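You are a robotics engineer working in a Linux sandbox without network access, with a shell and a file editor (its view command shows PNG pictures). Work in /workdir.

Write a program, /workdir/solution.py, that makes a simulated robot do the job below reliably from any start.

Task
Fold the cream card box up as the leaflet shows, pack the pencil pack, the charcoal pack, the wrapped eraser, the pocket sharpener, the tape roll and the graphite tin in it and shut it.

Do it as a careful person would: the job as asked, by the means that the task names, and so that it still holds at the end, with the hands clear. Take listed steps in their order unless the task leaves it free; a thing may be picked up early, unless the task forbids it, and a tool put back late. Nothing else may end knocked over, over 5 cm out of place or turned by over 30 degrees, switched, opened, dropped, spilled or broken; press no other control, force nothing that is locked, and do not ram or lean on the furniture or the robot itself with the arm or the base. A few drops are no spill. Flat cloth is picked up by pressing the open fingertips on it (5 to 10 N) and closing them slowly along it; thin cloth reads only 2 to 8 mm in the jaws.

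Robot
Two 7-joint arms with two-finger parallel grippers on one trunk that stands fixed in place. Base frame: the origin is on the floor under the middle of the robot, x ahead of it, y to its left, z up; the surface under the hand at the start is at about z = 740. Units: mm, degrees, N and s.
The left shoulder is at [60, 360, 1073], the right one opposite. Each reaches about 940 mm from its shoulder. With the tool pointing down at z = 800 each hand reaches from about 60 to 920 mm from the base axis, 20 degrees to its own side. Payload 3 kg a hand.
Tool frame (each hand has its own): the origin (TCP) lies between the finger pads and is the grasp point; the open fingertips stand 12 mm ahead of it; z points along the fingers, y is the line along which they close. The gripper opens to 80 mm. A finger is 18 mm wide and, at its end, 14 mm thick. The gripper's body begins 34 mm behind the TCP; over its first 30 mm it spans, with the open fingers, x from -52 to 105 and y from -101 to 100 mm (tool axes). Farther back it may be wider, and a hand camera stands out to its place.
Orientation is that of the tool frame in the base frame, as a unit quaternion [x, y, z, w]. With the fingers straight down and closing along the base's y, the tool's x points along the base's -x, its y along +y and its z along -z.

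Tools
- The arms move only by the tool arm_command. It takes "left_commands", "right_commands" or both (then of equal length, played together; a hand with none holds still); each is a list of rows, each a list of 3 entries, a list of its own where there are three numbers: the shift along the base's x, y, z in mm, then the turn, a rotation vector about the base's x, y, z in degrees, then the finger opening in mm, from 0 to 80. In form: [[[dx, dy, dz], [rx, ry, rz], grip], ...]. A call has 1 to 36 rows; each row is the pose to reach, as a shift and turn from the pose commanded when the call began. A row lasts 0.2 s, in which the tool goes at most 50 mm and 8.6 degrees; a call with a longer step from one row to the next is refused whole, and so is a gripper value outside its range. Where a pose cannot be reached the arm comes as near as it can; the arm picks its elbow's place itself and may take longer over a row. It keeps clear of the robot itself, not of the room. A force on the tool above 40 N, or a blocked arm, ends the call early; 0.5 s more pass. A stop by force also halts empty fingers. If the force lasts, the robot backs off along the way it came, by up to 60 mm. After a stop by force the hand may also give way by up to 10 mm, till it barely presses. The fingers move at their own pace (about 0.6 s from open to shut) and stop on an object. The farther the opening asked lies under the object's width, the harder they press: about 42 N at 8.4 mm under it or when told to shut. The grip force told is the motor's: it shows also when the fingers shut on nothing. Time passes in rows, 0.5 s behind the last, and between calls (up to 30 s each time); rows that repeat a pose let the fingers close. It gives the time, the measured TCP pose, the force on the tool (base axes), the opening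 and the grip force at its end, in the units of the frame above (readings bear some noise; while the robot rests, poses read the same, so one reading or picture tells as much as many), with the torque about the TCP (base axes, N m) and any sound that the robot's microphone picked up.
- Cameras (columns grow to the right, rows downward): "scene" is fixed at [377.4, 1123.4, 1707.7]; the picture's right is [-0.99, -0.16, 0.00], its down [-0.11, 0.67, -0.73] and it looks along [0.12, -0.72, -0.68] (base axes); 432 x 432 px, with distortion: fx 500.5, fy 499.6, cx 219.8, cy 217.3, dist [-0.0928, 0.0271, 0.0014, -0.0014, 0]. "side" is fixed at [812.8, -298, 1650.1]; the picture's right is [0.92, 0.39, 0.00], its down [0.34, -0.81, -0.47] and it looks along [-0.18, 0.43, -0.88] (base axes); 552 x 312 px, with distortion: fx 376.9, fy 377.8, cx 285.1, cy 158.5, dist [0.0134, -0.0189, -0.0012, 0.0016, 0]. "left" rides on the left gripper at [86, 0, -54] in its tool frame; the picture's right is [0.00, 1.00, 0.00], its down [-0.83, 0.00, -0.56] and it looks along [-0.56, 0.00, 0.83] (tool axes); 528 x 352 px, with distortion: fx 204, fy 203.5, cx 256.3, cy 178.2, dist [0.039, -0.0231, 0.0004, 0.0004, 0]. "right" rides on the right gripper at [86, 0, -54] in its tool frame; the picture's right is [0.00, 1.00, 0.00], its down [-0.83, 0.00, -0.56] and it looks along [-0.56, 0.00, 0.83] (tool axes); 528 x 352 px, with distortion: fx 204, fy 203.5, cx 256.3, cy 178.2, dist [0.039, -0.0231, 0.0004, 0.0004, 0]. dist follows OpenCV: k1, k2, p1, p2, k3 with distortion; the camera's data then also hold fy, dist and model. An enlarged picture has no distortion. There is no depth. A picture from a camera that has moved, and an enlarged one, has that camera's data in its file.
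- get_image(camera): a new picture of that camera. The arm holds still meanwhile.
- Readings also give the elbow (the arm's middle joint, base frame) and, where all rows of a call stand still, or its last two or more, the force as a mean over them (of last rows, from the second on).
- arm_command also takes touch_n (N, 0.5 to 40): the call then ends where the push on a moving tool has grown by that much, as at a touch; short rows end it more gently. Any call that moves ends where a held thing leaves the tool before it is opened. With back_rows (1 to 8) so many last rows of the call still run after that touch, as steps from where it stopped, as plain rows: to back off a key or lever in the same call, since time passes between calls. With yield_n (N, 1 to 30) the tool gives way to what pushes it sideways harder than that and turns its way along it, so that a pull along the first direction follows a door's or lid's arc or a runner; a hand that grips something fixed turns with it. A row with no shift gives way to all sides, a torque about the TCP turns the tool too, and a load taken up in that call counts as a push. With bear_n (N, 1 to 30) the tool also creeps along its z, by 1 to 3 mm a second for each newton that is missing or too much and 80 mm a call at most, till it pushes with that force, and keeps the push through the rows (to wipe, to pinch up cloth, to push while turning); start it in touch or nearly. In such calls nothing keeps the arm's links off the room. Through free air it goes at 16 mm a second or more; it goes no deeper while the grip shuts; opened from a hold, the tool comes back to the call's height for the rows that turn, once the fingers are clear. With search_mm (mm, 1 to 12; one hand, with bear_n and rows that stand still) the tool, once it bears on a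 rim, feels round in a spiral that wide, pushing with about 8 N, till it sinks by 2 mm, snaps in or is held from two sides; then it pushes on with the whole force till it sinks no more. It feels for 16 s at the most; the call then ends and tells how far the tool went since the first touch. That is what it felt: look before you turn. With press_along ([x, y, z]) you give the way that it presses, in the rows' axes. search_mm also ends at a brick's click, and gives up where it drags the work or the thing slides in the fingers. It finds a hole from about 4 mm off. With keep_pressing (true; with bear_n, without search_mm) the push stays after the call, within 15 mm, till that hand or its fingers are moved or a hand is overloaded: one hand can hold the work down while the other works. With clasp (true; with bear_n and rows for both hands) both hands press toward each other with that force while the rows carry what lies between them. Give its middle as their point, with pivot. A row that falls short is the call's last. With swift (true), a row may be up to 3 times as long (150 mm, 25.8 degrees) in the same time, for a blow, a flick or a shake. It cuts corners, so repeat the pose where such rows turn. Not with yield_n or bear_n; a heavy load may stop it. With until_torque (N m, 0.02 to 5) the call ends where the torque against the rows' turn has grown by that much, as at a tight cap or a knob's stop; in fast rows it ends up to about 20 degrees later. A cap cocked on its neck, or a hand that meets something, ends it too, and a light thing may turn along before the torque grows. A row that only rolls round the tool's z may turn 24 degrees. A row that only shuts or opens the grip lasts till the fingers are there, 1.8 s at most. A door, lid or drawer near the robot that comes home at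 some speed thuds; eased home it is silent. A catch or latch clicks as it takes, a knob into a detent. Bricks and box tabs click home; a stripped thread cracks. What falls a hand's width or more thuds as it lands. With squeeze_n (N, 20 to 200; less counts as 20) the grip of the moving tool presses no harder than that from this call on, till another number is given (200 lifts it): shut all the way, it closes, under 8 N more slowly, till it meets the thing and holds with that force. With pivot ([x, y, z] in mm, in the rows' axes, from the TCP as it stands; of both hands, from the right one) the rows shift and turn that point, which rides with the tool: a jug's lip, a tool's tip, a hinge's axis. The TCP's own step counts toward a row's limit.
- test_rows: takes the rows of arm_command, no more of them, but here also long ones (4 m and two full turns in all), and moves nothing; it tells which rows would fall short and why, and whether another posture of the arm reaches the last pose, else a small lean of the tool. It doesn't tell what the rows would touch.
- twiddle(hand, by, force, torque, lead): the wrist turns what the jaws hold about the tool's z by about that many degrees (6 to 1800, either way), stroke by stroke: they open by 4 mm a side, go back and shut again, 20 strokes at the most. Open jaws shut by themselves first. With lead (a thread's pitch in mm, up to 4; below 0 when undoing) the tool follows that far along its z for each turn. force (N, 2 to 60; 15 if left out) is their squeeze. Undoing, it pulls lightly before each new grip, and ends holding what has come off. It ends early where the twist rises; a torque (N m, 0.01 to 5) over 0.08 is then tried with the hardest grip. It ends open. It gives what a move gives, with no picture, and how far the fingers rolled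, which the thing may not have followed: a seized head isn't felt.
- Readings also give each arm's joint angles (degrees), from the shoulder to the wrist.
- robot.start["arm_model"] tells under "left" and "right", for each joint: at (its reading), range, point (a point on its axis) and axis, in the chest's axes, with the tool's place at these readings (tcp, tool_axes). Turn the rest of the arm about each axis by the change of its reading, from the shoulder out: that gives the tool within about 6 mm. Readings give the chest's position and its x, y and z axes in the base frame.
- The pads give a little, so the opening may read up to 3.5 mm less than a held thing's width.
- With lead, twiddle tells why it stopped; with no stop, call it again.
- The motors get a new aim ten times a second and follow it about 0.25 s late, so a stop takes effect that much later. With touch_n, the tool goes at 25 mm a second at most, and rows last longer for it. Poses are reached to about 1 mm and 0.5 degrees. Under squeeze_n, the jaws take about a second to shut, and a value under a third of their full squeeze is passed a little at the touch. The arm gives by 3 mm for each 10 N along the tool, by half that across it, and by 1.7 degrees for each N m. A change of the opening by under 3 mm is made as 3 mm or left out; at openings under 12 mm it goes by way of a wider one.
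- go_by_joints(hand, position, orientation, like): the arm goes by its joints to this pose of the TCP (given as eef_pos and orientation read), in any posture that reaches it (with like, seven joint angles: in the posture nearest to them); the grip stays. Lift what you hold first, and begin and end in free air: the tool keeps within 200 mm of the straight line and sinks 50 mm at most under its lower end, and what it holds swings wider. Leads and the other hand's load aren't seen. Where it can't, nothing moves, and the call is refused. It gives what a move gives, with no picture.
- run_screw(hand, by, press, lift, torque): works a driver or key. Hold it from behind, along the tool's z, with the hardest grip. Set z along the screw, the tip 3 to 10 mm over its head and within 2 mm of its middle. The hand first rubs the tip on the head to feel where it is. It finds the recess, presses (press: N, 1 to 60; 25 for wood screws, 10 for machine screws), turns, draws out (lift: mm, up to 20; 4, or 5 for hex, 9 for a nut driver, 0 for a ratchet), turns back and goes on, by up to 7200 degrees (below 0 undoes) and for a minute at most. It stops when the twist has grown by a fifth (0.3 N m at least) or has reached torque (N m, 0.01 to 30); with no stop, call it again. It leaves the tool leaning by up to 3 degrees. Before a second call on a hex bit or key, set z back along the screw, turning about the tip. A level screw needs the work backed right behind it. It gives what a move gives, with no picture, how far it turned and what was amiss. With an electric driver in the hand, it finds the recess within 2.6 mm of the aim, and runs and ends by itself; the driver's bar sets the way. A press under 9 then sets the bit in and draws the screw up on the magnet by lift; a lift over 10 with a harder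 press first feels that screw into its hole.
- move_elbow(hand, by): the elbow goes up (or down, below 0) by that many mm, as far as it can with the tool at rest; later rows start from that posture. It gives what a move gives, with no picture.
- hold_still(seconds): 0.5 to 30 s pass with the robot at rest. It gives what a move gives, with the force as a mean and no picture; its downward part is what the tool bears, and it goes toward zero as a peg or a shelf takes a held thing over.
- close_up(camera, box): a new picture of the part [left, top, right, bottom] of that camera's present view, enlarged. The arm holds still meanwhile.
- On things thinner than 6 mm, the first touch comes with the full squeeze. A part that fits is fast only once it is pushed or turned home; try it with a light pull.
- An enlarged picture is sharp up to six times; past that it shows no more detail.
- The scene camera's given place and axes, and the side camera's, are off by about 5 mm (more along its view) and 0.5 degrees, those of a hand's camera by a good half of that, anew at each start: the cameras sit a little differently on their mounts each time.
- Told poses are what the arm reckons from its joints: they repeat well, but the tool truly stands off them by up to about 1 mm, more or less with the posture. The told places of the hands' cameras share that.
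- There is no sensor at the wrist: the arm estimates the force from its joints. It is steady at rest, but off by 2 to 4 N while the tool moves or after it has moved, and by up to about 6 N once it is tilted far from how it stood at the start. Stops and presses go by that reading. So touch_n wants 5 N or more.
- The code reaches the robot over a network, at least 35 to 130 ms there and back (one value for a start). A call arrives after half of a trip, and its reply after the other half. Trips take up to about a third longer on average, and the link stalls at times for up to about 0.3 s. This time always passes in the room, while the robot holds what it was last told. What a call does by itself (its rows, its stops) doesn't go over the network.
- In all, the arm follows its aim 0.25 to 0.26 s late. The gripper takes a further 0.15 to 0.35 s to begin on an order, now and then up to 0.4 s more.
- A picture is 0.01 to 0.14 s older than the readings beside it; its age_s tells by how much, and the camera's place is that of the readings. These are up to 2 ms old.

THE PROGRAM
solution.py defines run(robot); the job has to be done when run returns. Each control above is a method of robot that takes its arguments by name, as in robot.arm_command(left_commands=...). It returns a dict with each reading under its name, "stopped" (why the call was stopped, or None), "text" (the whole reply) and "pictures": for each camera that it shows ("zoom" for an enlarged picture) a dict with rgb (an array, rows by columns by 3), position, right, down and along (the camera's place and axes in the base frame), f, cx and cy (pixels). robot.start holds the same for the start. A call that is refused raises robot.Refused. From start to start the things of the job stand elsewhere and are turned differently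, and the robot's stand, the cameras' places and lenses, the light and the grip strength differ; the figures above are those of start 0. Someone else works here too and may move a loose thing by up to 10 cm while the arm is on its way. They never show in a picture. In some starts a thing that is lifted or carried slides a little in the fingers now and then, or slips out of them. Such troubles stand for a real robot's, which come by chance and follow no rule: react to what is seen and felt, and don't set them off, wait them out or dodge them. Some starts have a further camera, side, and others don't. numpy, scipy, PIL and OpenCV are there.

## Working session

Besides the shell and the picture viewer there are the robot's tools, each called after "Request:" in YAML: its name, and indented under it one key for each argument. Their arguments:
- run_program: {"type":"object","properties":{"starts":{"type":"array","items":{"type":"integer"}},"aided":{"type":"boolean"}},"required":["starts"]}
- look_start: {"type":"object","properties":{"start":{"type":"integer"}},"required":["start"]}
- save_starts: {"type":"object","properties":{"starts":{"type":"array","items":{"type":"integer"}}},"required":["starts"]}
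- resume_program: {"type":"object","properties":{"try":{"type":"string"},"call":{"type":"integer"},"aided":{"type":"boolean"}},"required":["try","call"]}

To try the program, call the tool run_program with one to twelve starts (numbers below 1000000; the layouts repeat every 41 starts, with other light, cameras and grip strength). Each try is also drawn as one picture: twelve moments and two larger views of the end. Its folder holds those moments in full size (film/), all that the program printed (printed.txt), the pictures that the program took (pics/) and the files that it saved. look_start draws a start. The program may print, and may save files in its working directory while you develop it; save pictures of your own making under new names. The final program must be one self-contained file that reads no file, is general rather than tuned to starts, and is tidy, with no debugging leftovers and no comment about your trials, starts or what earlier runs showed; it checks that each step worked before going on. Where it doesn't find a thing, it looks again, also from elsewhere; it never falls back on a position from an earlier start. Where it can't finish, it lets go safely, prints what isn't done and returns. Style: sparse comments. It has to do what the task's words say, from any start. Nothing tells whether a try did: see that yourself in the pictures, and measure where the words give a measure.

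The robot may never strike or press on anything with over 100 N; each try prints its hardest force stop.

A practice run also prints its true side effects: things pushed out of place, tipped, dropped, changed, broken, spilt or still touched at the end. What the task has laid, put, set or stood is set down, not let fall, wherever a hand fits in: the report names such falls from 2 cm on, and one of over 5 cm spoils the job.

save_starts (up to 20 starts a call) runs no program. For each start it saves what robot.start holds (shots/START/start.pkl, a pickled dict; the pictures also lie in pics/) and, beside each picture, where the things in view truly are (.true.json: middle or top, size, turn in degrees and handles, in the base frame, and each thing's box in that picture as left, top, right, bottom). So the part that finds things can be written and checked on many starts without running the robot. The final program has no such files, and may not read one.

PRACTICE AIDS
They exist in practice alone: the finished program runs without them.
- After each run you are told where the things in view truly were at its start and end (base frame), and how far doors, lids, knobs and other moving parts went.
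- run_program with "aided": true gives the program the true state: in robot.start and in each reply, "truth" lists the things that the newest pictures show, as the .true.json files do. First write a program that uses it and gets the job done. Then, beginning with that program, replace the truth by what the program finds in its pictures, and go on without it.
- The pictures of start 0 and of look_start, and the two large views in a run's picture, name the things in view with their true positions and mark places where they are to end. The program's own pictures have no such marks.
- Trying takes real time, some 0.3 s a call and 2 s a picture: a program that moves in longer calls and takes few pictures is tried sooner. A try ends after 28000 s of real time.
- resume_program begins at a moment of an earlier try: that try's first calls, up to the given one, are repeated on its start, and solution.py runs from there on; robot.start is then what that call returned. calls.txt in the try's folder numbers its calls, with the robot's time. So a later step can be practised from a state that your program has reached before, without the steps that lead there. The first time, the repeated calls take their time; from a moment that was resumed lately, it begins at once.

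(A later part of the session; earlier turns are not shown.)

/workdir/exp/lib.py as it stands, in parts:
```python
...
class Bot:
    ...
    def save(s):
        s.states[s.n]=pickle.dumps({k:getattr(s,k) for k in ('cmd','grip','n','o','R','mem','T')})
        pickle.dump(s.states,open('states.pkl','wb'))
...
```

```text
start 84: the program ran to its end; ended at 921 s after 482 calls; force stops 0; side effects: none; picture: runs/070_start84/film.png
truly, at the start (base frame, mm): cream card box middle [540.0, 159.0, 741.0], turned -94.0 degrees; pencil pack middle [459.0, -186.0, 753.0], turned 105.0 degrees; cream card box inside top [542.0, 159.0, 743.0], turned -94.0 degrees; charcoal pack middle [521.0, -179.0, 753.0], turned 105.0 degrees; wrapped eraser middle [590.0, -200.0, 753.0], turned 105.0 degrees; pocket sharpener middle [565.0, -108.0, 755.0], turned 105.0 degrees; tape roll middle [652.0, -184.0, 754.0], turned 105.0 degrees; graphite tin middle [627.0, -91.0, 754.0], turned 105.0 degrees; cream card box left back ear middle [647.0, 277.0, 741.0], turned to 0.0 degrees (shut 90.0, open 0.0); cream card box back wall middle [640.0, 152.0, 741.0], turned to -0.0 degrees (shut 90.0, open 0.0); cream card box left lid wing middle [745.0, 261.0, 741.0], turned to 0.0 degrees (shut 90.0, open 0.0); cream card box lid middle [735.0, 147.0, 741.0], turned to 0.0 degrees (shut 90.0, open 0.0); cream card box left side middle [548.0, 284.0, 741.0], turned to 0.0 degrees (shut 90.0, open 0.0); goods tray middle [551.0, -161.0, 746.0], turned 105.0 degrees; cream card box lid flap middle [825.0, 141.0, 741.0], turned to 0.0 degrees (shut 90.0, open 0.0); cream card box right back ear middle [632.0, 28.0, 741.0], turned to 0.0 degrees (shut 90.0, open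 0.0)
truly, at the end (base frame, mm): cream card box middle [513.0, 196.0, 741.0], turned -14.0 degrees; pencil pack middle [525.0, 235.0, 751.0], turned 165.0 degrees; cream card box inside top [514.0, 198.0, 743.0], turned -14.0 degrees; charcoal pack middle [525.0, 234.0, 768.0], turned 165.0 degrees; wrapped eraser middle [468.0, 164.0, 751.0], turned 166.0 degrees; pocket sharpener middle [540.0, 147.0, 753.0], turned 163.0 degrees; tape roll middle [477.0, 202.0, 752.0], turned 166.0 degrees; graphite tin middle [550.0, 186.0, 752.0], turned 164.0 degrees; cream card box back wall middle [532.0, 272.0, 765.0], turned to 87.4 degrees (shut 90.0, open 0.0); cream card box right back ear middle [604.0, 249.0, 765.0], turned to 89.4 degrees (shut 90.0, open 0.0); cream card box left back ear middle [459.0, 286.0, 765.0], turned to 89.4 degrees (shut 90.0, open 0.0); cream card box lid middle [515.0, 203.0, 786.0], turned to 94.3 degrees (shut 90.0, open 0.0); cream card box wall top middle [495.0, 125.0, 789.0], turned to 79.8 degrees (shut 90.0, open 0.0); cream card box front wall middle [494.0, 122.0, 765.0], turned to 89.5 degrees (shut 90.0, open 0.0); cream card box inner wall middle [496.0, 129.0, 767.0], turned to 99.2 degrees (shut 90.0, open 0.0); cream card box lid flap middle [497.0, 133.0, 765.0], turned to 85.4 degrees (shut 90.0, open 0.0)
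truly, parts that move: cream card box left back ear turns from 90 (shut) to 0 (open) degrees: 0 at the start, -65.8 to 151.6 on the way, 89.4 at the end; cream card box back wall turns from 90 (shut) to 0 (open) degrees: -0 at the start, -0.7 to 90.6 on the way, 87.4 at the end; cream card box left lid wing turns from 90 (shut) to 0 (open) degrees: 0 at the start, 0 to 160 on the way, 90.8 at the end; cream card box lid turns from 90 (shut) to 0 (open) degrees: 0 at the start, -0.8 to 94.3 on the way, 94.3 at the end; cream card box left side turns from 90 (shut) to 0 (open) degrees: 0 at the start, 0 to 157.2 on the way, 90.1 at the end; cream card box lid flap turns from 90 (shut) to 0 (open) degrees: 0 at the start, 0 to 114.1 on the way, 85.4 at the end; cream card box right back ear turns from 90 (shut) to 0 (open) degrees: 0 at the start, -65.9 to 151.4 on the way, 89.4 at the end; cream card box left front ear turns from 90 (shut) to 0 (open) degrees: -0 at the start, -62.7 to 151.3 on the way, 89.6 at the end
The box is folded, packed and shut.

start 90: the program ran to its end; ended at 968 s after 497 calls; force stops 0; side effects: none; picture: runs/070_start90/film.png
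truly, at the start (base frame, mm): cream card box middle [538.0, 152.0, 741.0], turned -113.0 degrees; pencil pack middle [474.0, -327.0, 753.0], turned 56.0 degrees; cream card box inside top [540.0, 152.0, 743.0], turned -113.0 degrees; charcoal pack middle [519.0, -370.0, 753.0], turned 56.0 degrees; wrapped eraser middle [548.0, -436.0, 753.0], turned 56.0 degrees; pocket sharpener middle [602.0, -357.0, 755.0], turned 56.0 degrees; tape roll middle [601.0, -472.0, 754.0], turned 56.0 degrees; graphite tin middle [655.0, -393.0, 754.0], turned 56.0 degrees; cream card box right back ear middle [580.0, -2.0, 741.0], turned to 0.0 degrees (shut 90.0, open 0.0); cream card box right lid wing middle [675.0, -32.0, 741.0], turned to 0.0 degrees (shut 90.0, open 0.0); cream card box right side middle [489.0, 37.0, 741.0], turned to 0.0 degrees (shut 90.0, open 0.0); cream card box back wall middle [630.0, 112.0, 741.0], turned to -0.0 degrees (shut 90.0, open 0.0); goods tray middle [552.0, -380.0, 746.0], turned 56.0 degrees; cream card box lid middle [718.0, 75.0, 741.0], turned to 0.0 degrees (shut 90.0, open 0.0); cream card box lid flap middle [801.0, 39.0, 741.0], turned to 0.0 degrees (shut 90.0, open 0.0); cream card box right front ear middle [395.0, 78.0, 741.0], turned to -0.0 degrees (shut 90.0, open 0.0)
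truly, at the end (base frame, mm): cream card box middle [512.0, 190.0, 741.0], turned -15.0 degrees; pencil pack middle [518.0, 228.0, 751.0], turned -15.0 degrees; cream card box inside top [513.0, 191.0, 743.0], turned -15.0 degrees; charcoal pack middle [518.0, 227.0, 768.0], turned -16.0 degrees; wrapped eraser middle [463.0, 157.0, 751.0], turned -15.0 degrees; pocket sharpener middle [534.0, 140.0, 753.0], turned -16.0 degrees; tape roll middle [473.0, 198.0, 752.0], turned -14.0 degrees; graphite tin middle [545.0, 176.0, 752.0], turned -16.0 degrees; cream card box back wall middle [532.0, 265.0, 765.0], turned to 87.4 degrees (shut 90.0, open 0.0); cream card box right back ear middle [604.0, 241.0, 765.0], turned to 89.4 degrees (shut 90.0, open 0.0); cream card box left back ear middle [459.0, 280.0, 765.0], turned to 89.4 degrees (shut 90.0, open 0.0); cream card box lid middle [514.0, 196.0, 787.0], turned to 93.9 degrees (shut 90.0, open 0.0); cream card box wall top middle [493.0, 119.0, 789.0], turned to 79.2 degrees (shut 90.0, open 0.0); cream card box front wall middle [492.0, 115.0, 765.0], turned to 89.5 degrees (shut 90.0, open 0.0); cream card box inner wall middle [494.0, 122.0, 767.0], turned to 99.8 degrees (shut 90.0, open 0.0); cream card box lid flap middle [495.0, 127.0, 766.0], turned to 85.8 degrees (shut 90.0, open 0.0)
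truly, parts that move: cream card box right back ear turns from 90 (shut) to 0 (open) degrees: 0 at the start, -65.5 to 151.7 on the way, 89.4 at the end; cream card box right lid wing turns from 90 (shut) to 0 (open) degrees: 0 at the start, 0 to 158.6 on the way, 90.6 at the end; cream card box right side turns from 90 (shut) to 0 (open) degrees: 0 at the start, 0 to 157 on the way, 90 at the end; cream card box back wall turns from 90 (shut) to 0 (open) degrees: -0 at the start, -1.3 to 90.6 on the way, 87.4 at the end; cream card box lid turns from 90 (shut) to 0 (open) degrees: 0 at the start, -0.9 to 93.9 on the way, 93.9 at the end; cream card box lid flap turns from 90 (shut) to 0 (open) degrees: 0 at the start, 0 to 119 on the way, 85.8 at the end; cream card box right front ear turns from 90 (shut) to 0 (open) degrees: -0 at the start, -63.1 to 151.6 on the way, 89.6 at the end; cream card box left side turns from 90 (shut) to 0 (open) degrees: 0 at the start, 0 to 157.3 on the way, 90 at the end
The box is folded, packed and shut.

start 92: the program ran to its end; ended at 927 s after 484 calls; force stops 0; side effects: none; picture: runs/070_start92/film.png
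truly, at the start (base frame, mm): cream card box middle [423.0, 220.0, 741.0], turned 16.0 degrees; pencil pack middle [544.0, -135.0, 753.0], turned 10.0 degrees; cream card box inside top [422.0, 222.0, 743.0], turned 16.0 degrees; charcoal pack middle [545.0, -198.0, 753.0], turned 10.0 degrees; wrapped eraser middle [519.0, -265.0, 753.0], turned 10.0 degrees; pocket sharpener middle [613.0, -248.0, 755.0], turned 10.0 degrees; tape roll middle [531.0, -328.0, 754.0], turned 10.0 degrees; graphite tin middle [625.0, -311.0, 754.0], turned 10.0 degrees; goods tray middle [561.0, -229.0, 746.0], turned 10.0 degrees; box leaflet middle [894.0, 239.0, 873.0], turned -86.0 degrees; cream card box right front ear middle [572.0, 157.0, 741.0], turned to -0.0 degrees (shut 90.0, open 0.0); cream card box right side middle [543.0, 255.0, 741.0], turned to 0.0 degrees (shut 90.0, open 0.0); cream card box wall top middle [459.0, 98.0, 741.0], turned to -0.0 degrees (shut 90.0, open 0.0); cream card box inner wall middle [466.0, 73.0, 741.0], turned to -0.0 degrees (shut 90.0, open 0.0); cream card box front wall middle [451.0, 124.0, 741.0], turned to -0.0 degrees (shut 90.0, open 0.0); cream card box right back ear middle [514.0, 351.0, 741.0], turned to 0.0 degrees (shut 90.0, open 0.0)
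truly, at the end (base frame, mm): cream card box middle [517.0, 195.0, 741.0], turned -15.0 degrees; pencil pack middle [528.0, 230.0, 751.0], turned -13.0 degrees; cream card box inside top [517.0, 196.0, 743.0], turned -15.0 degrees; charcoal pack middle [528.0, 230.0, 768.0], turned -13.0 degrees; wrapped eraser middle [470.0, 154.0, 751.0], turned -14.0 degrees; pocket sharpener middle [543.0, 146.0, 753.0], turned -17.0 degrees; tape roll middle [481.0, 197.0, 752.0], turned -12.0 degrees; graphite tin middle [553.0, 181.0, 752.0], turned -14.0 degrees; cream card box back wall middle [537.0, 270.0, 765.0], turned to 87.5 degrees (shut 90.0, open 0.0); cream card box left back ear middle [463.0, 285.0, 765.0], turned to 89.4 degrees (shut 90.0, open 0.0); cream card box right back ear middle [608.0, 246.0, 765.0], turned to 89.4 degrees (shut 90.0, open 0.0); cream card box lid middle [518.0, 202.0, 786.0], turned to 94.9 degrees (shut 90.0, open 0.0); cream card box wall top middle [498.0, 124.0, 789.0], turned to 80.5 degrees (shut 90.0, open 0.0); cream card box front wall middle [497.0, 120.0, 765.0], turned to 89.5 degrees (shut 90.0, open 0.0); cream card box inner wall middle [499.0, 127.0, 767.0], turned to 98.5 degrees (shut 90.0, open 0.0); cream card box lid flap middle [500.0, 132.0, 763.0], turned to 84.8 degrees (shut 90.0, open 0.0)
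truly, parts that move: cream card box right front ear turns from 90 (shut) to 0 (open) degrees: -0 at the start, -63.4 to 151.7 on the way, 89.6 at the end; cream card box right side turns from 90 (shut) to 0 (open) degrees: 0 at the start, 0 to 157.6 on the way, 90.1 at the end; cream card box wall top turns from 90 (shut) to 0 (open) degrees: -0 at the start, -0 to 98 on the way, 80.5 at the end; cream card box inner wall turns from 90 (shut) to 0 (open) degrees: -0 at the start, -1.4 to 109.2 on the way, 98.5 at the end; cream card box front wall turns from 90 (shut) to 0 (open) degrees: -0 at the start, -0 to 90.5 on the way, 89.5 at the end; cream card box right back ear turns from 90 (shut) to 0 (open) degrees: 0 at the start, -65.5 to 150 on the way, 89.4 at the end; cream card box back wall turns from 90 (shut) to 0 (open) degrees: -0 at the start, -2.6 to 90.6 on the way, 87.5 at the end; cream card box right lid wing turns from 90 (shut) to 0 (open) degrees: 0 at the start, 0 to 157.7 on the way, 90.9 at the end
The box is folded, packed and shut.

start 98: the program ran to its end; ended at 1062 s after 557 calls; force stops 1, the hardest at 40 N; side effects: none; picture: runs/070_start98/film.png
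truly, at the start (base frame, mm): cream card box middle [649.0, 295.0, 741.0], turned -163.0 degrees; pencil pack middle [515.0, -85.0, 753.0], turned 8.0 degrees; cream card box inside top [650.0, 293.0, 743.0], turned -163.0 degrees; charcoal pack middle [513.0, -147.0, 753.0], turned 8.0 degrees; wrapped eraser middle [483.0, -213.0, 753.0], turned 8.0 degrees; pocket sharpener middle [578.0, -200.0, 755.0], turned 8.0 degrees; tape roll middle [491.0, -276.0, 754.0], turned 8.0 degrees; graphite tin middle [587.0, -264.0, 754.0], turned 8.0 degrees; cream card box right side middle [529.0, 258.0, 741.0], turned to 0.0 degrees (shut 90.0, open 0.0); cream card box right back ear middle [559.0, 163.0, 741.0], turned to 0.0 degrees (shut 90.0, open 0.0); goods tray middle [527.0, -179.0, 746.0], turned 8.0 degrees; cream card box back wall middle [679.0, 199.0, 741.0], turned to -0.0 degrees (shut 90.0, open 0.0); cream card box right front ear middle [499.0, 356.0, 741.0], turned to -0.0 degrees (shut 90.0, open 0.0); cream card box front wall middle [619.0, 391.0, 741.0], turned to -0.0 degrees (shut 90.0, open 0.0); cream card box right lid wing middle [598.0, 71.0, 741.0], turned to 0.0 degrees (shut 90.0, open 0.0); cream card box wall top middle [611.0, 416.0, 741.0], turned to -0.0 degrees (shut 90.0, open 0.0)
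truly, at the end (base frame, mm): cream card box middle [515.0, 199.0, 741.0], turned -15.0 degrees; pencil pack middle [528.0, 237.0, 751.0], turned -15.0 degrees; cream card box inside top [515.0, 200.0, 743.0], turned -15.0 degrees; charcoal pack middle [528.0, 236.0, 768.0], turned -14.0 degrees; wrapped eraser middle [466.0, 163.0, 751.0], turned -15.0 degrees; pocket sharpener middle [541.0, 151.0, 753.0], turned -18.0 degrees; tape roll middle [478.0, 205.0, 752.0], turned -8.0 degrees; graphite tin middle [551.0, 185.0, 752.0], turned -15.0 degrees; cream card box back wall middle [535.0, 274.0, 765.0], turned to 87.4 degrees (shut 90.0, open 0.0); cream card box right back ear middle [607.0, 250.0, 765.0], turned to 89.4 degrees (shut 90.0, open 0.0); cream card box left back ear middle [462.0, 289.0, 765.0], turned to 89.4 degrees (shut 90.0, open 0.0); cream card box lid middle [517.0, 205.0, 787.0], turned to 93.9 degrees (shut 90.0, open 0.0); cream card box wall top middle [496.0, 128.0, 789.0], turned to 77.9 degrees (shut 90.0, open 0.0); cream card box front wall middle [495.0, 124.0, 765.0], turned to 89.5 degrees (shut 90.0, open 0.0); cream card box inner wall middle [497.0, 131.0, 767.0], turned to 101.0 degrees (shut 90.0, open 0.0); cream card box lid flap middle [498.0, 136.0, 766.0], turned to 85.8 degrees (shut 90.0, open 0.0)
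truly, parts that move: cream card box right side turns from 90 (shut) to 0 (open) degrees: 0 at the start, 0 to 157.1 on the way, 90.1 at the end; cream card box right back ear turns from 90 (shut) to 0 (open) degrees: 0 at the start, -66 to 151.2 on the way, 89.4 at the end; cream card box back wall turns from 90 (shut) to 0 (open) degrees: -0 at the start, -1.3 to 90.6 on the way, 87.4 at the end; cream card box right front ear turns from 90 (shut) to 0 (open) degrees: -0 at the start, -62.9 to 151.8 on the way, 89.6 at the end; cream card box front wall turns from 90 (shut) to 0 (open) degrees: -0 at the start, -0 to 90.5 on the way, 89.5 at the end; cream card box right lid wing turns from 90 (shut) to 0 (open) degrees: 0 at the start, 0 to 157.7 on the way, 90.1 at the end; cream card box wall top turns from 90 (shut) to 0 (open) degrees: -0 at the start, -0 to 98 on the way, 77.9 at the end; cream card box inner wall turns from 90 (shut) to 0 (open) degrees: -0 at the start, -1.5 to 110 on the way, 101 at the end
The box is folded, packed and shut.

start 101: the program ran to its end; ended at 996 s after 513 calls; force stops 0; side effects: none; picture: runs/070_start101/film.png
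truly, at the start (base frame, mm): cream card box middle [444.0, 122.0, 741.0], turned -31.0 degrees; pencil pack middle [591.0, -260.0, 753.0], turned -78.0 degrees; cream card box inside top [445.0, 123.0, 743.0], turned -31.0 degrees; charcoal pack middle [528.0, -263.0, 753.0], turned -78.0 degrees; wrapped eraser middle [461.0, -238.0, 753.0], turned -78.0 degrees; pocket sharpener middle [480.0, -332.0, 755.0], turned -78.0 degrees; tape roll middle [398.0, -251.0, 754.0], turned -78.0 degrees; graphite tin middle [418.0, -345.0, 754.0], turned -78.0 degrees; goods tray middle [498.0, -279.0, 746.0], turned -78.0 degrees; cream card box right side middle [552.0, 58.0, 741.0], turned to 0.0 degrees (shut 90.0, open 0.0); cream card box front wall middle [393.0, 36.0, 741.0], turned to -0.0 degrees (shut 90.0, open 0.0); cream card box right front ear middle [499.0, -30.0, 741.0], turned to -0.0 degrees (shut 90.0, open 0.0); cream card box wall top middle [379.0, 12.0, 741.0], turned to -0.0 degrees (shut 90.0, open 0.0); cream card box inner wall middle [366.0, -10.0, 741.0], turned to -0.0 degrees (shut 90.0, open 0.0); cream card box back wall middle [495.0, 208.0, 741.0], turned to -0.0 degrees (shut 90.0, open 0.0); cream card box right back ear middle [602.0, 144.0, 741.0], turned to 0.0 degrees (shut 90.0, open 0.0)
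truly, at the end (base frame, mm): cream card box middle [520.0, 199.0, 741.0], turned -14.0 degrees; pencil pack middle [530.0, 237.0, 751.0], turned -15.0 degrees; cream card box inside top [520.0, 201.0, 743.0], turned -14.0 degrees; charcoal pack middle [528.0, 236.0, 768.0], turned -15.0 degrees; wrapped eraser middle [473.0, 167.0, 751.0], turned -12.0 degrees; pocket sharpener middle [544.0, 152.0, 753.0], turned -16.0 degrees; tape roll middle [479.0, 208.0, 752.0], turned -14.0 degrees; graphite tin middle [555.0, 190.0, 752.0], turned -17.0 degrees; cream card box back wall middle [539.0, 274.0, 765.0], turned to 87.5 degrees (shut 90.0, open 0.0); cream card box right back ear middle [610.0, 252.0, 765.0], turned to 89.4 degrees (shut 90.0, open 0.0); cream card box left back ear middle [465.0, 289.0, 765.0], turned to 89.4 degrees (shut 90.0, open 0.0); cream card box lid middle [521.0, 206.0, 786.0], turned to 94.8 degrees (shut 90.0, open 0.0); cream card box wall top middle [501.0, 128.0, 789.0], turned to 80.1 degrees (shut 90.0, open 0.0); cream card box front wall middle [501.0, 125.0, 765.0], turned to 89.5 degrees (shut 90.0, open 0.0); cream card box inner wall middle [502.0, 131.0, 767.0], turned to 98.9 degrees (shut 90.0, open 0.0); cream card box lid flap middle [503.0, 136.0, 764.0], turned to 84.9 degrees (shut 90.0, open 0.0)
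truly, parts that move: cream card box right side turns from 90 (shut) to 0 (open) degrees: 0 at the start, 0 to 157.5 on the way, 90.1 at the end; cream card box front wall turns from 90 (shut) to 0 (open) degrees: -0 at the start, -0 to 90.5 on the way, 89.5 at the end; cream card box right front ear turns from 90 (shut) to 0 (open) degrees: -0 at the start, -64.2 to 151.7 on the way, 89.6 at the end; cream card box wall top turns from 90 (shut) to 0 (open) degrees: -0 at the start, -0 to 97.8 on the way, 80.1 at the end; cream card box inner wall turns from 90 (shut) to 0 (open) degrees: -0 at the start, -1.4 to 108.7 on the way, 98.9 at the end; cream card box back wall turns from 90 (shut) to 0 (open) degrees: -0 at the start, -0.9 to 90.6 on the way, 87.5 at the end; cream card box right back ear turns from 90 (shut) to 0 (open) degrees: 0 at the start, -63.8 to 150.6 on the way, 89.4 at the end; cream card box lid turns from 90 (shut) to 0 (open) degrees: 0 at the start, -0.9 to 94.8 on the way, 94.8 at the end
The box is folded, packed and shut.

start 106: the program ran to its end; ended at 943 s after 508 calls; force stops 0; side effects: none; picture: runs/070_start106/film.png
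truly, at the start (base frame, mm): cream card box middle [650.0, 244.0, 741.0], turned -4.0 degrees; pencil pack middle [688.0, -135.0, 753.0], turned -103.0 degrees; cream card box inside top [650.0, 246.0, 743.0], turned -4.0 degrees; charcoal pack middle [630.0, -111.0, 753.0], turned -103.0 degrees; wrapped eraser middle [579.0, -61.0, 753.0], turned -103.0 degrees; pocket sharpener middle [558.0, -155.0, 755.0], turned -103.0 degrees; tape roll middle [516.0, -47.0, 754.0], turned -103.0 degrees; graphite tin middle [495.0, -141.0, 754.0], turned -103.0 degrees; cream card box left front ear middle [518.0, 151.0, 741.0], turned to -0.0 degrees (shut 90.0, open 0.0); cream card box left side middle [525.0, 253.0, 741.0], turned to 0.0 degrees (shut 90.0, open 0.0); cream card box front wall middle [643.0, 144.0, 741.0], turned to -0.0 degrees (shut 90.0, open 0.0); cream card box wall top middle [641.0, 117.0, 741.0], turned to -0.0 degrees (shut 90.0, open 0.0); cream card box inner wall middle [639.0, 91.0, 741.0], turned to -0.0 degrees (shut 90.0, open 0.0); goods tray middle [595.0, -114.0, 746.0], turned -103.0 degrees; cream card box left back ear middle [533.0, 353.0, 741.0], turned to 0.0 degrees (shut 90.0, open 0.0); cream card box back wall middle [658.0, 344.0, 741.0], turned to -0.0 degrees (shut 90.0, open 0.0)
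truly, at the end (base frame, mm): cream card box middle [515.0, 194.0, 741.0], turned -14.0 degrees; pencil pack middle [527.0, 231.0, 751.0], turned -14.0 degrees; cream card box inside top [515.0, 196.0, 743.0], turned -14.0 degrees; charcoal pack middle [525.0, 231.0, 768.0], turned -13.0 degrees; wrapped eraser middle [469.0, 164.0, 751.0], turned -14.0 degrees; pocket sharpener middle [541.0, 148.0, 753.0], turned -15.0 degrees; tape roll middle [477.0, 200.0, 752.0], turned -12.0 degrees; graphite tin middle [551.0, 184.0, 752.0], turned -15.0 degrees; cream card box back wall middle [534.0, 270.0, 765.0], turned to 87.4 degrees (shut 90.0, open 0.0); cream card box right back ear middle [606.0, 247.0, 765.0], turned to 89.4 degrees (shut 90.0, open 0.0); cream card box left back ear middle [460.0, 284.0, 765.0], turned to 89.4 degrees (shut 90.0, open 0.0); cream card box lid middle [517.0, 201.0, 786.0], turned to 94.3 degrees (shut 90.0, open 0.0); cream card box wall top middle [497.0, 123.0, 789.0], turned to 80.1 degrees (shut 90.0, open 0.0); cream card box front wall middle [496.0, 120.0, 765.0], turned to 89.5 degrees (shut 90.0, open 0.0); cream card box inner wall middle [498.0, 127.0, 767.0], turned to 98.9 degrees (shut 90.0, open 0.0); cream card box lid flap middle [499.0, 131.0, 765.0], turned to 85.4 degrees (shut 90.0, open 0.0)
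truly, parts that move: cream card box left front ear turns from 90 (shut) to 0 (open) degrees: -0 at the start, -62.3 to 151.8 on the way, 89.6 at the end; cream card box left side turns from 90 (shut) to 0 (open) degrees: 0 at the start, 0 to 156.8 on the way, 90 at the end; cream card box front wall turns from 90 (shut) to 0 (open) degrees: -0 at the start, -0 to 90.5 on the way, 89.5 at the end; cream card box wall top turns from 90 (shut) to 0 (open) degrees: -0 at the start, -0 to 97.8 on the way, 80.1 at the end; cream card box inner wall turns from 90 (shut) to 0 (open) degrees: -0 at the start, -0 to 109.6 on the way, 98.9 at the end; cream card box left back ear turns from 90 (shut) to 0 (open) degrees: 0 at the start, -66 to 151.9 on the way, 89.4 at the end; cream card box back wall turns from 90 (shut) to 0 (open) degrees: -0 at the start, -1.6 to 90.6 on the way, 87.4 at the end; cream card box left lid wing turns from 90 (shut) to 0 (open) degrees: 0 at the start, 0 to 157.9 on the way, 90.7 at the end
The box is folded, packed and shut.

start 107: the program ran to its end; ended at 920 s after 478 calls; force stops 0; side effects: none; picture: runs/070_start107/film.png
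truly, at the start (base frame, mm): cream card box middle [605.0, 115.0, 741.0], turned 45.0 degrees; pencil pack middle [596.0, -247.0, 753.0], turned 84.0 degrees; cream card box inside top [604.0, 116.0, 743.0], turned 45.0 degrees; charcoal pack middle [657.0, -264.0, 753.0], turned 84.0 degrees; wrapped eraser middle [713.0, -308.0, 753.0], turned 84.0 degrees; pocket sharpener middle [724.0, -213.0, 755.0], turned 84.0 degrees; tape roll middle [777.0, -315.0, 754.0], turned 84.0 degrees; graphite tin middle [788.0, -220.0, 754.0], turned 84.0 degrees; cream card box back wall middle [534.0, 185.0, 741.0], turned to -0.0 degrees (shut 90.0, open 0.0); cream card box left back ear middle [446.0, 96.0, 741.0], turned to 0.0 degrees (shut 90.0, open 0.0); cream card box left side middle [517.0, 26.0, 741.0], turned to 0.0 degrees (shut 90.0, open 0.0); cream card box lid middle [467.0, 252.0, 741.0], turned to -0.0 degrees (shut 90.0, open 0.0); cream card box left lid wing middle [383.0, 173.0, 741.0], turned to 0.0 degrees (shut 90.0, open 0.0); cream card box right back ear middle [622.0, 273.0, 741.0], turned to 0.0 degrees (shut 90.0, open 0.0); cream card box front wall middle [676.0, 44.0, 741.0], turned to -0.0 degrees (shut 90.0, open 0.0); cream card box left front ear middle [590.0, -46.0, 741.0], turned to -0.0 degrees (shut 90.0, open 0.0)
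truly, at the end (base frame, mm): cream card box middle [514.0, 196.0, 741.0], turned -14.0 degrees; pencil pack middle [526.0, 233.0, 751.0], turned 166.0 degrees; cream card box inside top [514.0, 197.0, 743.0], turned -14.0 degrees; charcoal pack middle [526.0, 231.0, 768.0], turned 166.0 degrees; wrapped eraser middle [469.0, 165.0, 751.0], turned 167.0 degrees; pocket sharpener middle [543.0, 150.0, 753.0], turned 165.0 degrees; tape roll middle [477.0, 198.0, 752.0], turned 167.0 degrees; graphite tin middle [553.0, 186.0, 752.0], turned 165.0 degrees; cream card box back wall middle [532.0, 271.0, 765.0], turned to 87.4 degrees (shut 90.0, open 0.0); cream card box right back ear middle [604.0, 249.0, 765.0], turned to 89.4 degrees (shut 90.0, open 0.0); cream card box left back ear middle [459.0, 285.0, 765.0], turned to 89.4 degrees (shut 90.0, open 0.0); cream card box lid middle [515.0, 203.0, 786.0], turned to 94.2 degrees (shut 90.0, open 0.0); cream card box wall top middle [496.0, 124.0, 789.0], turned to 79.9 degrees (shut 90.0, open 0.0); cream card box front wall middle [495.0, 121.0, 765.0], turned to 89.5 degrees (shut 90.0, open 0.0); cream card box inner wall middle [497.0, 128.0, 767.0], turned to 99.1 degrees (shut 90.0, open 0.0); cream card box lid flap middle [498.0, 132.0, 765.0], turned to 85.5 degrees (shut 90.0, open 0.0)
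truly, parts that move: cream card box back wall turns from 90 (shut) to 0 (open) degrees: -0 at the start, -1.5 to 90.6 on the way, 87.4 at the end; cream card box left back ear turns from 90 (shut) to 0 (open) degrees: 0 at the start, -65.5 to 151.6 on the way, 89.4 at the end; cream card box left side turns from 90 (shut) to 0 (open) degrees: 0 at the start, 0 to 157.1 on the way, 90.1 at the end; cream card box lid turns from 90 (shut) to 0 (open) degrees: -0 at the start, -1.3 to 94.2 on the way, 94.2 at the end; cream card box left lid wing turns from 90 (shut) to 0 (open) degrees: 0 at the start, 0 to 158.9 on the way, 91.3 at the end; cream card box right back ear turns from 90 (shut) to 0 (open) degrees: 0 at the start, -65.1 to 152.1 on the way, 89.4 at the end; cream card box front wall turns from 90 (shut) to 0 (open) degrees: -0 at the start, -0.1 to 90.5 on the way, 89.5 at the end; cream card box left front ear turns from 90 (shut) to 0 (open) degrees: -0 at the start, -63.5 to 151.8 on the way, 89.6 at the end
The box is folded, packed and shut.

start 117: the program ran to its end; ended at 1081 s after 557 calls; force stops 1, the hardest at 40 N; side effects: none; picture: runs/070_start117/film.png
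truly, at the start (base frame, mm): cream card box middle [546.0, 206.0, 741.0], turned -102.0 degrees; pencil pack middle [739.0, -106.0, 753.0], turned -72.0 degrees; cream card box inside top [547.0, 206.0, 743.0], turned -102.0 degrees; charcoal pack middle [677.0, -116.0, 753.0], turned -72.0 degrees; wrapped eraser middle [607.0, -98.0, 753.0], turned -72.0 degrees; pocket sharpener middle [637.0, -190.0, 755.0], turned -72.0 degrees; tape roll middle [546.0, -118.0, 754.0], turned -72.0 degrees; graphite tin middle [576.0, -209.0, 754.0], turned -72.0 degrees; cream card box back wall middle [644.0, 185.0, 741.0], turned to -0.0 degrees (shut 90.0, open 0.0); cream card box right back ear middle [617.0, 63.0, 741.0], turned to 0.0 degrees (shut 90.0, open 0.0); cream card box right side middle [520.0, 84.0, 741.0], turned to 0.0 degrees (shut 90.0, open 0.0); cream card box lid middle [737.0, 165.0, 741.0], turned to -0.0 degrees (shut 90.0, open 0.0); cream card box right lid wing middle [716.0, 53.0, 741.0], turned to 0.0 degrees (shut 90.0, open 0.0); cream card box left back ear middle [669.0, 308.0, 741.0], turned to 0.0 degrees (shut 90.0, open 0.0); cream card box left side middle [572.0, 329.0, 741.0], turned to 0.0 degrees (shut 90.0, open 0.0); cream card box front wall middle [448.0, 228.0, 741.0], turned to -0.0 degrees (shut 90.0, open 0.0)
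truly, at the end (base frame, mm): cream card box middle [515.0, 192.0, 741.0], turned 0.0 degrees; pencil pack middle [520.0, 230.0, 751.0], turned 0.0 degrees; cream card box inside top [515.0, 194.0, 743.0], turned 0.0 degrees; charcoal pack middle [517.0, 230.0, 768.0], turned 0.0 degrees; wrapped eraser middle [478.0, 151.0, 751.0], turned 1.0 degrees; pocket sharpener middle [551.0, 154.0, 753.0], turned -1.0 degrees; tape roll middle [477.0, 190.0, 752.0], turned 1.0 degrees; graphite tin middle [552.0, 189.0, 752.0], turned -2.0 degrees; cream card box back wall middle [515.0, 270.0, 765.0], turned to 87.4 degrees (shut 90.0, open 0.0); cream card box right back ear middle [590.0, 266.0, 765.0], turned to 89.4 degrees (shut 90.0, open 0.0); cream card box left back ear middle [440.0, 266.0, 765.0], turned to 89.4 degrees (shut 90.0, open 0.0); cream card box lid middle [515.0, 199.0, 787.0], turned to 94.0 degrees (shut 90.0, open 0.0); cream card box wall top middle [515.0, 119.0, 789.0], turned to 79.6 degrees (shut 90.0, open 0.0); cream card box front wall middle [515.0, 116.0, 765.0], turned to 89.5 degrees (shut 90.0, open 0.0); cream card box inner wall middle [515.0, 123.0, 767.0], turned to 99.4 degrees (shut 90.0, open 0.0); cream card box lid flap middle [515.0, 127.0, 766.0], turned to 85.7 degrees (shut 90.0, open 0.0)
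truly, parts that move: cream card box back wall turns from 90 (shut) to 0 (open) degrees: -0 at the start, -0.7 to 90.6 on the way, 87.4 at the end; cream card box right back ear turns from 90 (shut) to 0 (open) degrees: 0 at the start, -66.5 to 151.3 on the way, 89.4 at the end; cream card box right side turns from 90 (shut) to 0 (open) degrees: 0 at the start, 0 to 157 on the way, 90 at the end; cream card box lid turns from 90 (shut) to 0 (open) degrees: -0 at the start, -0.8 to 94 on the way, 94 at the end; cream card box right lid wing turns from 90 (shut) to 0 (open) degrees: 0 at the start, 0 to 157.2 on the way, 90 at the end; cream card box left back ear turns from 90 (shut) to 0 (open) degrees: 0 at the start, -66.4 to 151.6 on the way, 89.4 at the end; cream card box left side turns from 90 (shut) to 0 (open) degrees: 0 at the start, 0 to 157 on the way, 90 at the end; cream card box front wall turns from 90 (shut) to 0 (open) degrees: -0 at the start, -0 to 90.5 on the way, 89.5 at the end
The box is folded, packed and shut.

start 102: the program ran to its end; ended at 923 s after 485 calls; force stops 0; side effects: none; picture: runs/070_start102/film.png
truly, at the start (base frame, mm): cream card box middle [601.0, 137.0, 741.0], turned -3.0 degrees; pencil pack middle [618.0, -146.0, 753.0], turned 26.0 degrees; cream card box inside top [601.0, 139.0, 743.0], turned -3.0 degrees; charcoal pack middle [636.0, -206.0, 753.0], turned 26.0 degrees; wrapped eraser middle [628.0, -277.0, 753.0], turned 26.0 degrees; pocket sharpener middle [715.0, -236.0, 755.0], turned 26.0 degrees; tape roll middle [656.0, -335.0, 754.0], turned 26.0 degrees; graphite tin middle [742.0, -294.0, 754.0], turned 26.0 degrees; cream card box front wall middle [596.0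, 37.0, 741.0], turned to -0.0 degrees (shut 90.0, open 0.0); cream card box back wall middle [607.0, 237.0, 741.0], turned to -0.0 degrees (shut 90.0, open 0.0); cream card box left side middle [476.0, 144.0, 741.0], turned to 0.0 degrees (shut 90.0, open 0.0); cream card box wall top middle [594.0, 10.0, 741.0], turned to -0.0 degrees (shut 90.0, open 0.0); cream card box right side middle [726.0, 130.0, 741.0], turned to 0.0 degrees (shut 90.0, open 0.0); cream card box left back ear middle [482.0, 243.0, 741.0], turned to 0.0 degrees (shut 90.0, open 0.0); cream card box left front ear middle [471.0, 42.0, 741.0], turned to -0.0 degrees (shut 90.0, open 0.0); cream card box inner wall middle [593.0, -16.0, 741.0], turned to -0.0 degrees (shut 90.0, open 0.0)
truly, at the end (base frame, mm): cream card box middle [516.0, 195.0, 741.0], turned 1.0 degrees; pencil pack middle [517.0, 235.0, 751.0], turned 2.0 degrees; cream card box inside top [516.0, 197.0, 743.0], turned 1.0 degrees; charcoal pack middle [518.0, 234.0, 768.0], turned 2.0 degrees; wrapped eraser middle [478.0, 144.0, 751.0], turned 3.0 degrees; pocket sharpener middle [554.0, 157.0, 753.0], turned 2.0 degrees; tape roll middle [477.0, 192.0, 752.0], turned 3.0 degrees; graphite tin middle [554.0, 192.0, 752.0], turned 1.0 degrees; cream card box back wall middle [514.0, 273.0, 765.0], turned to 87.5 degrees (shut 90.0, open 0.0); cream card box right back ear middle [589.0, 270.0, 765.0], turned to 89.4 degrees (shut 90.0, open 0.0); cream card box left back ear middle [439.0, 267.0, 765.0], turned to 89.4 degrees (shut 90.0, open 0.0); cream card box lid middle [515.0, 202.0, 786.0], turned to 94.8 degrees (shut 90.0, open 0.0); cream card box wall top middle [517.0, 122.0, 789.0], turned to 80.0 degrees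 (shut 90.0, open 0.0); cream card box front wall middle [517.0, 118.0, 765.0], turned to 89.5 degrees (shut 90.0, open 0.0); cream card box inner wall middle [517.0, 126.0, 767.0], turned to 99.0 degrees (shut 90.0, open 0.0); cream card box lid flap middle [517.0, 130.0, 764.0], turned to 84.9 degrees (shut 90.0, open 0.0)
truly, parts that move: cream card box front wall turns from 90 (shut) to 0 (open) degrees: -0 at the start, -0.1 to 90.5 on the way, 89.5 at the end; cream card box back wall turns from 90 (shut) to 0 (open) degrees: -0 at the start, -1 to 90.6 on the way, 87.5 at the end; cream card box left side turns from 90 (shut) to 0 (open) degrees: 0 at the start, 0 to 156.6 on the way, 90 at the end; cream card box wall top turns from 90 (shut) to 0 (open) degrees: -0 at the start, -0 to 97.6 on the way, 80 at the end; cream card box right side turns from 90 (shut) to 0 (open) degrees: 0 at the start, 0 to 157.5 on the way, 90 at the end; cream card box left back ear turns from 90 (shut) to 0 (open) degrees: 0 at the start, -65.3 to 151.9 on the way, 89.4 at the end; cream card box left front ear turns from 90 (shut) to 0 (open) degrees: -0 at the start, -62.7 to 150.7 on the way, 89.6 at the end; cream card box inner wall turns from 90 (shut) to 0 (open) degrees: -0 at the start, -0 to 108.3 on the way, 99 at the end
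The box is folded, packed and shut.
```

```bash
cd /workdir; cmp solution.py runs/070_start102/solution.py && echo same; python3 - <<'E'
from PIL import Image, ImageDraw
import glob
S=[81,110,82,84,90,92,98,101,106,107,117,102]
out=Image.new('RGB',(4*400,3*400))
for i,s in enumerate(S):
    im=Image.open(sorted(glob.glob(f'runs/070_start{s}/film/*.png'))[-1]).convert('RGB')
    im.thumbnail((400,400)); ImageDraw.Draw(im).text((5,5),str(s),fill='red'); out.paste(im,(i%4*400,i//4*400))
out.save('/tmp/ends_070.png')
E
```

```text
same
```

View /tmp/ends_070.png

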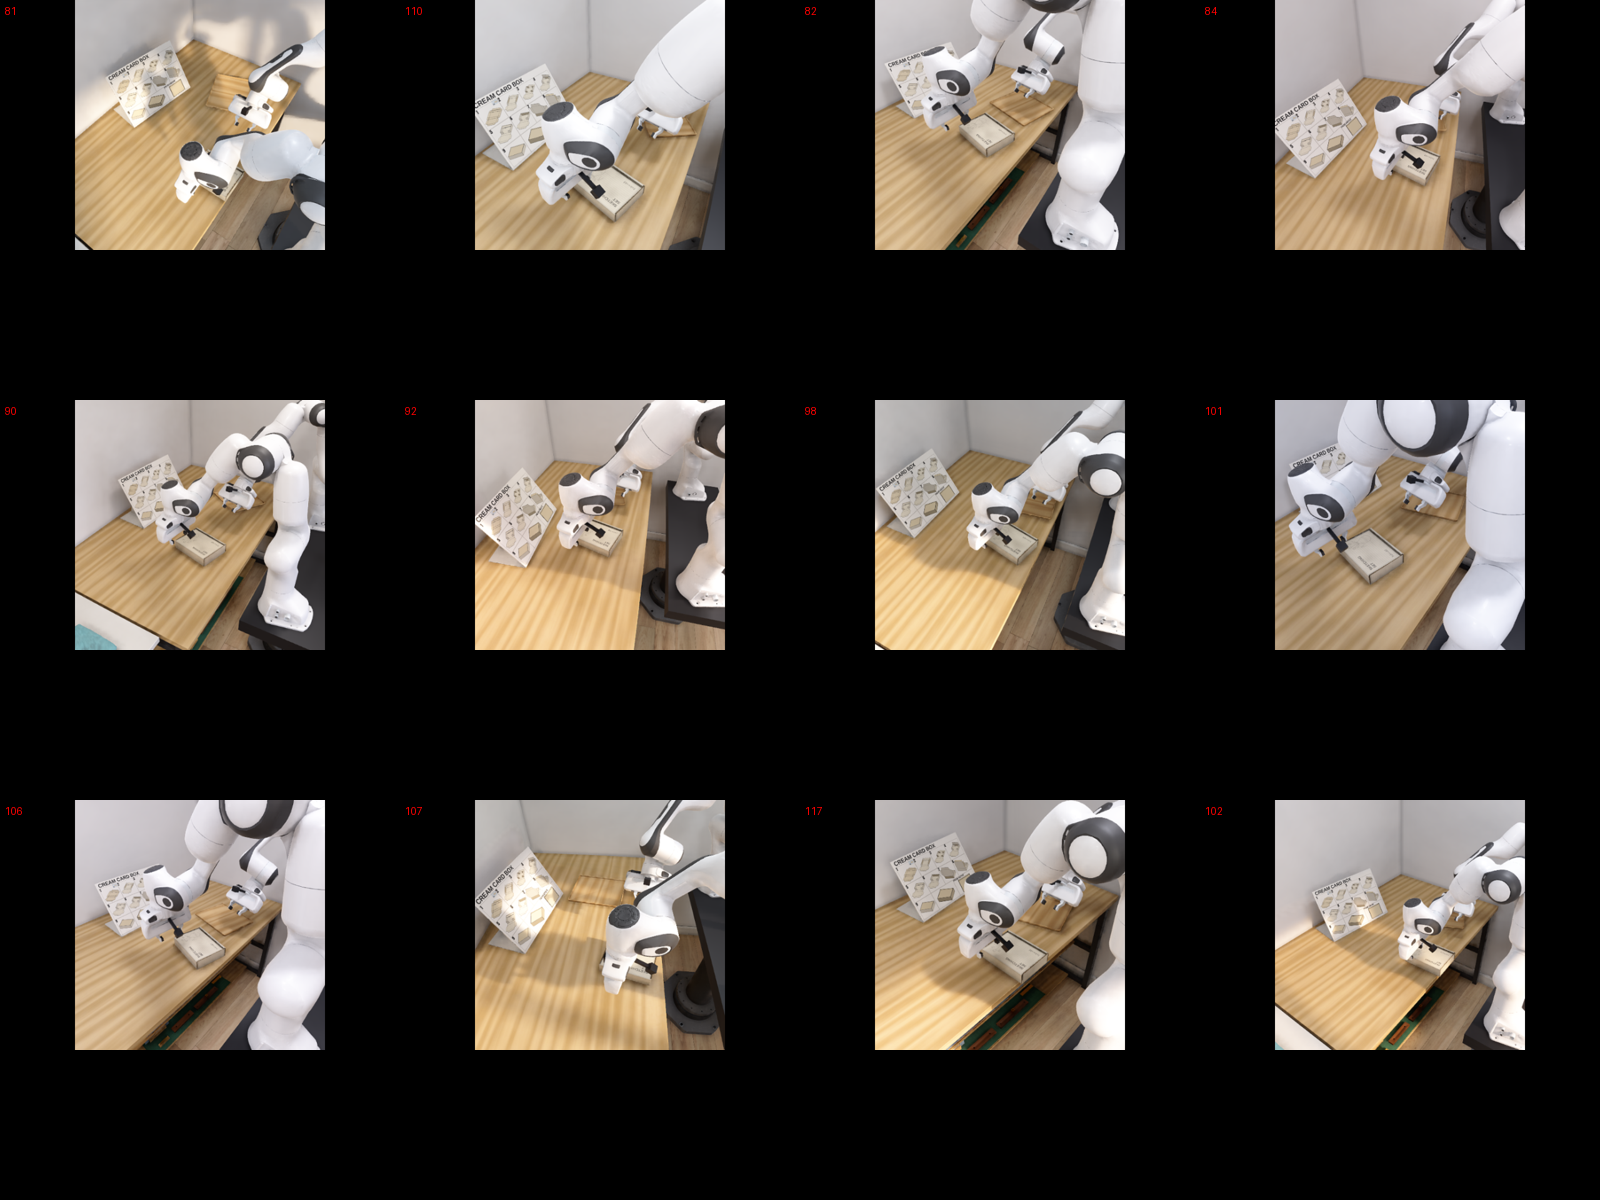

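View /workdir/runs/070_start117/film.png

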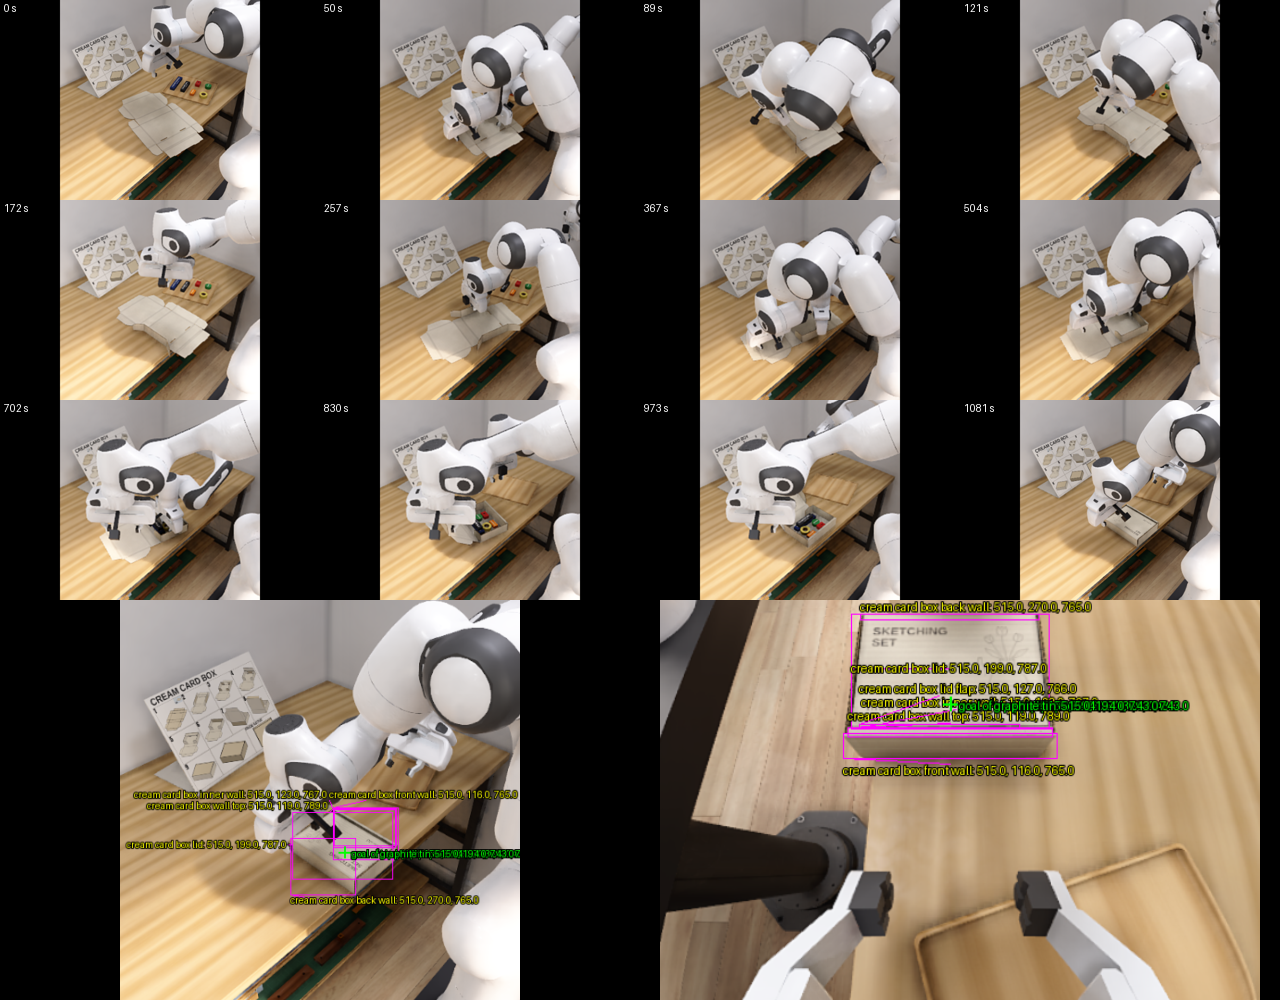

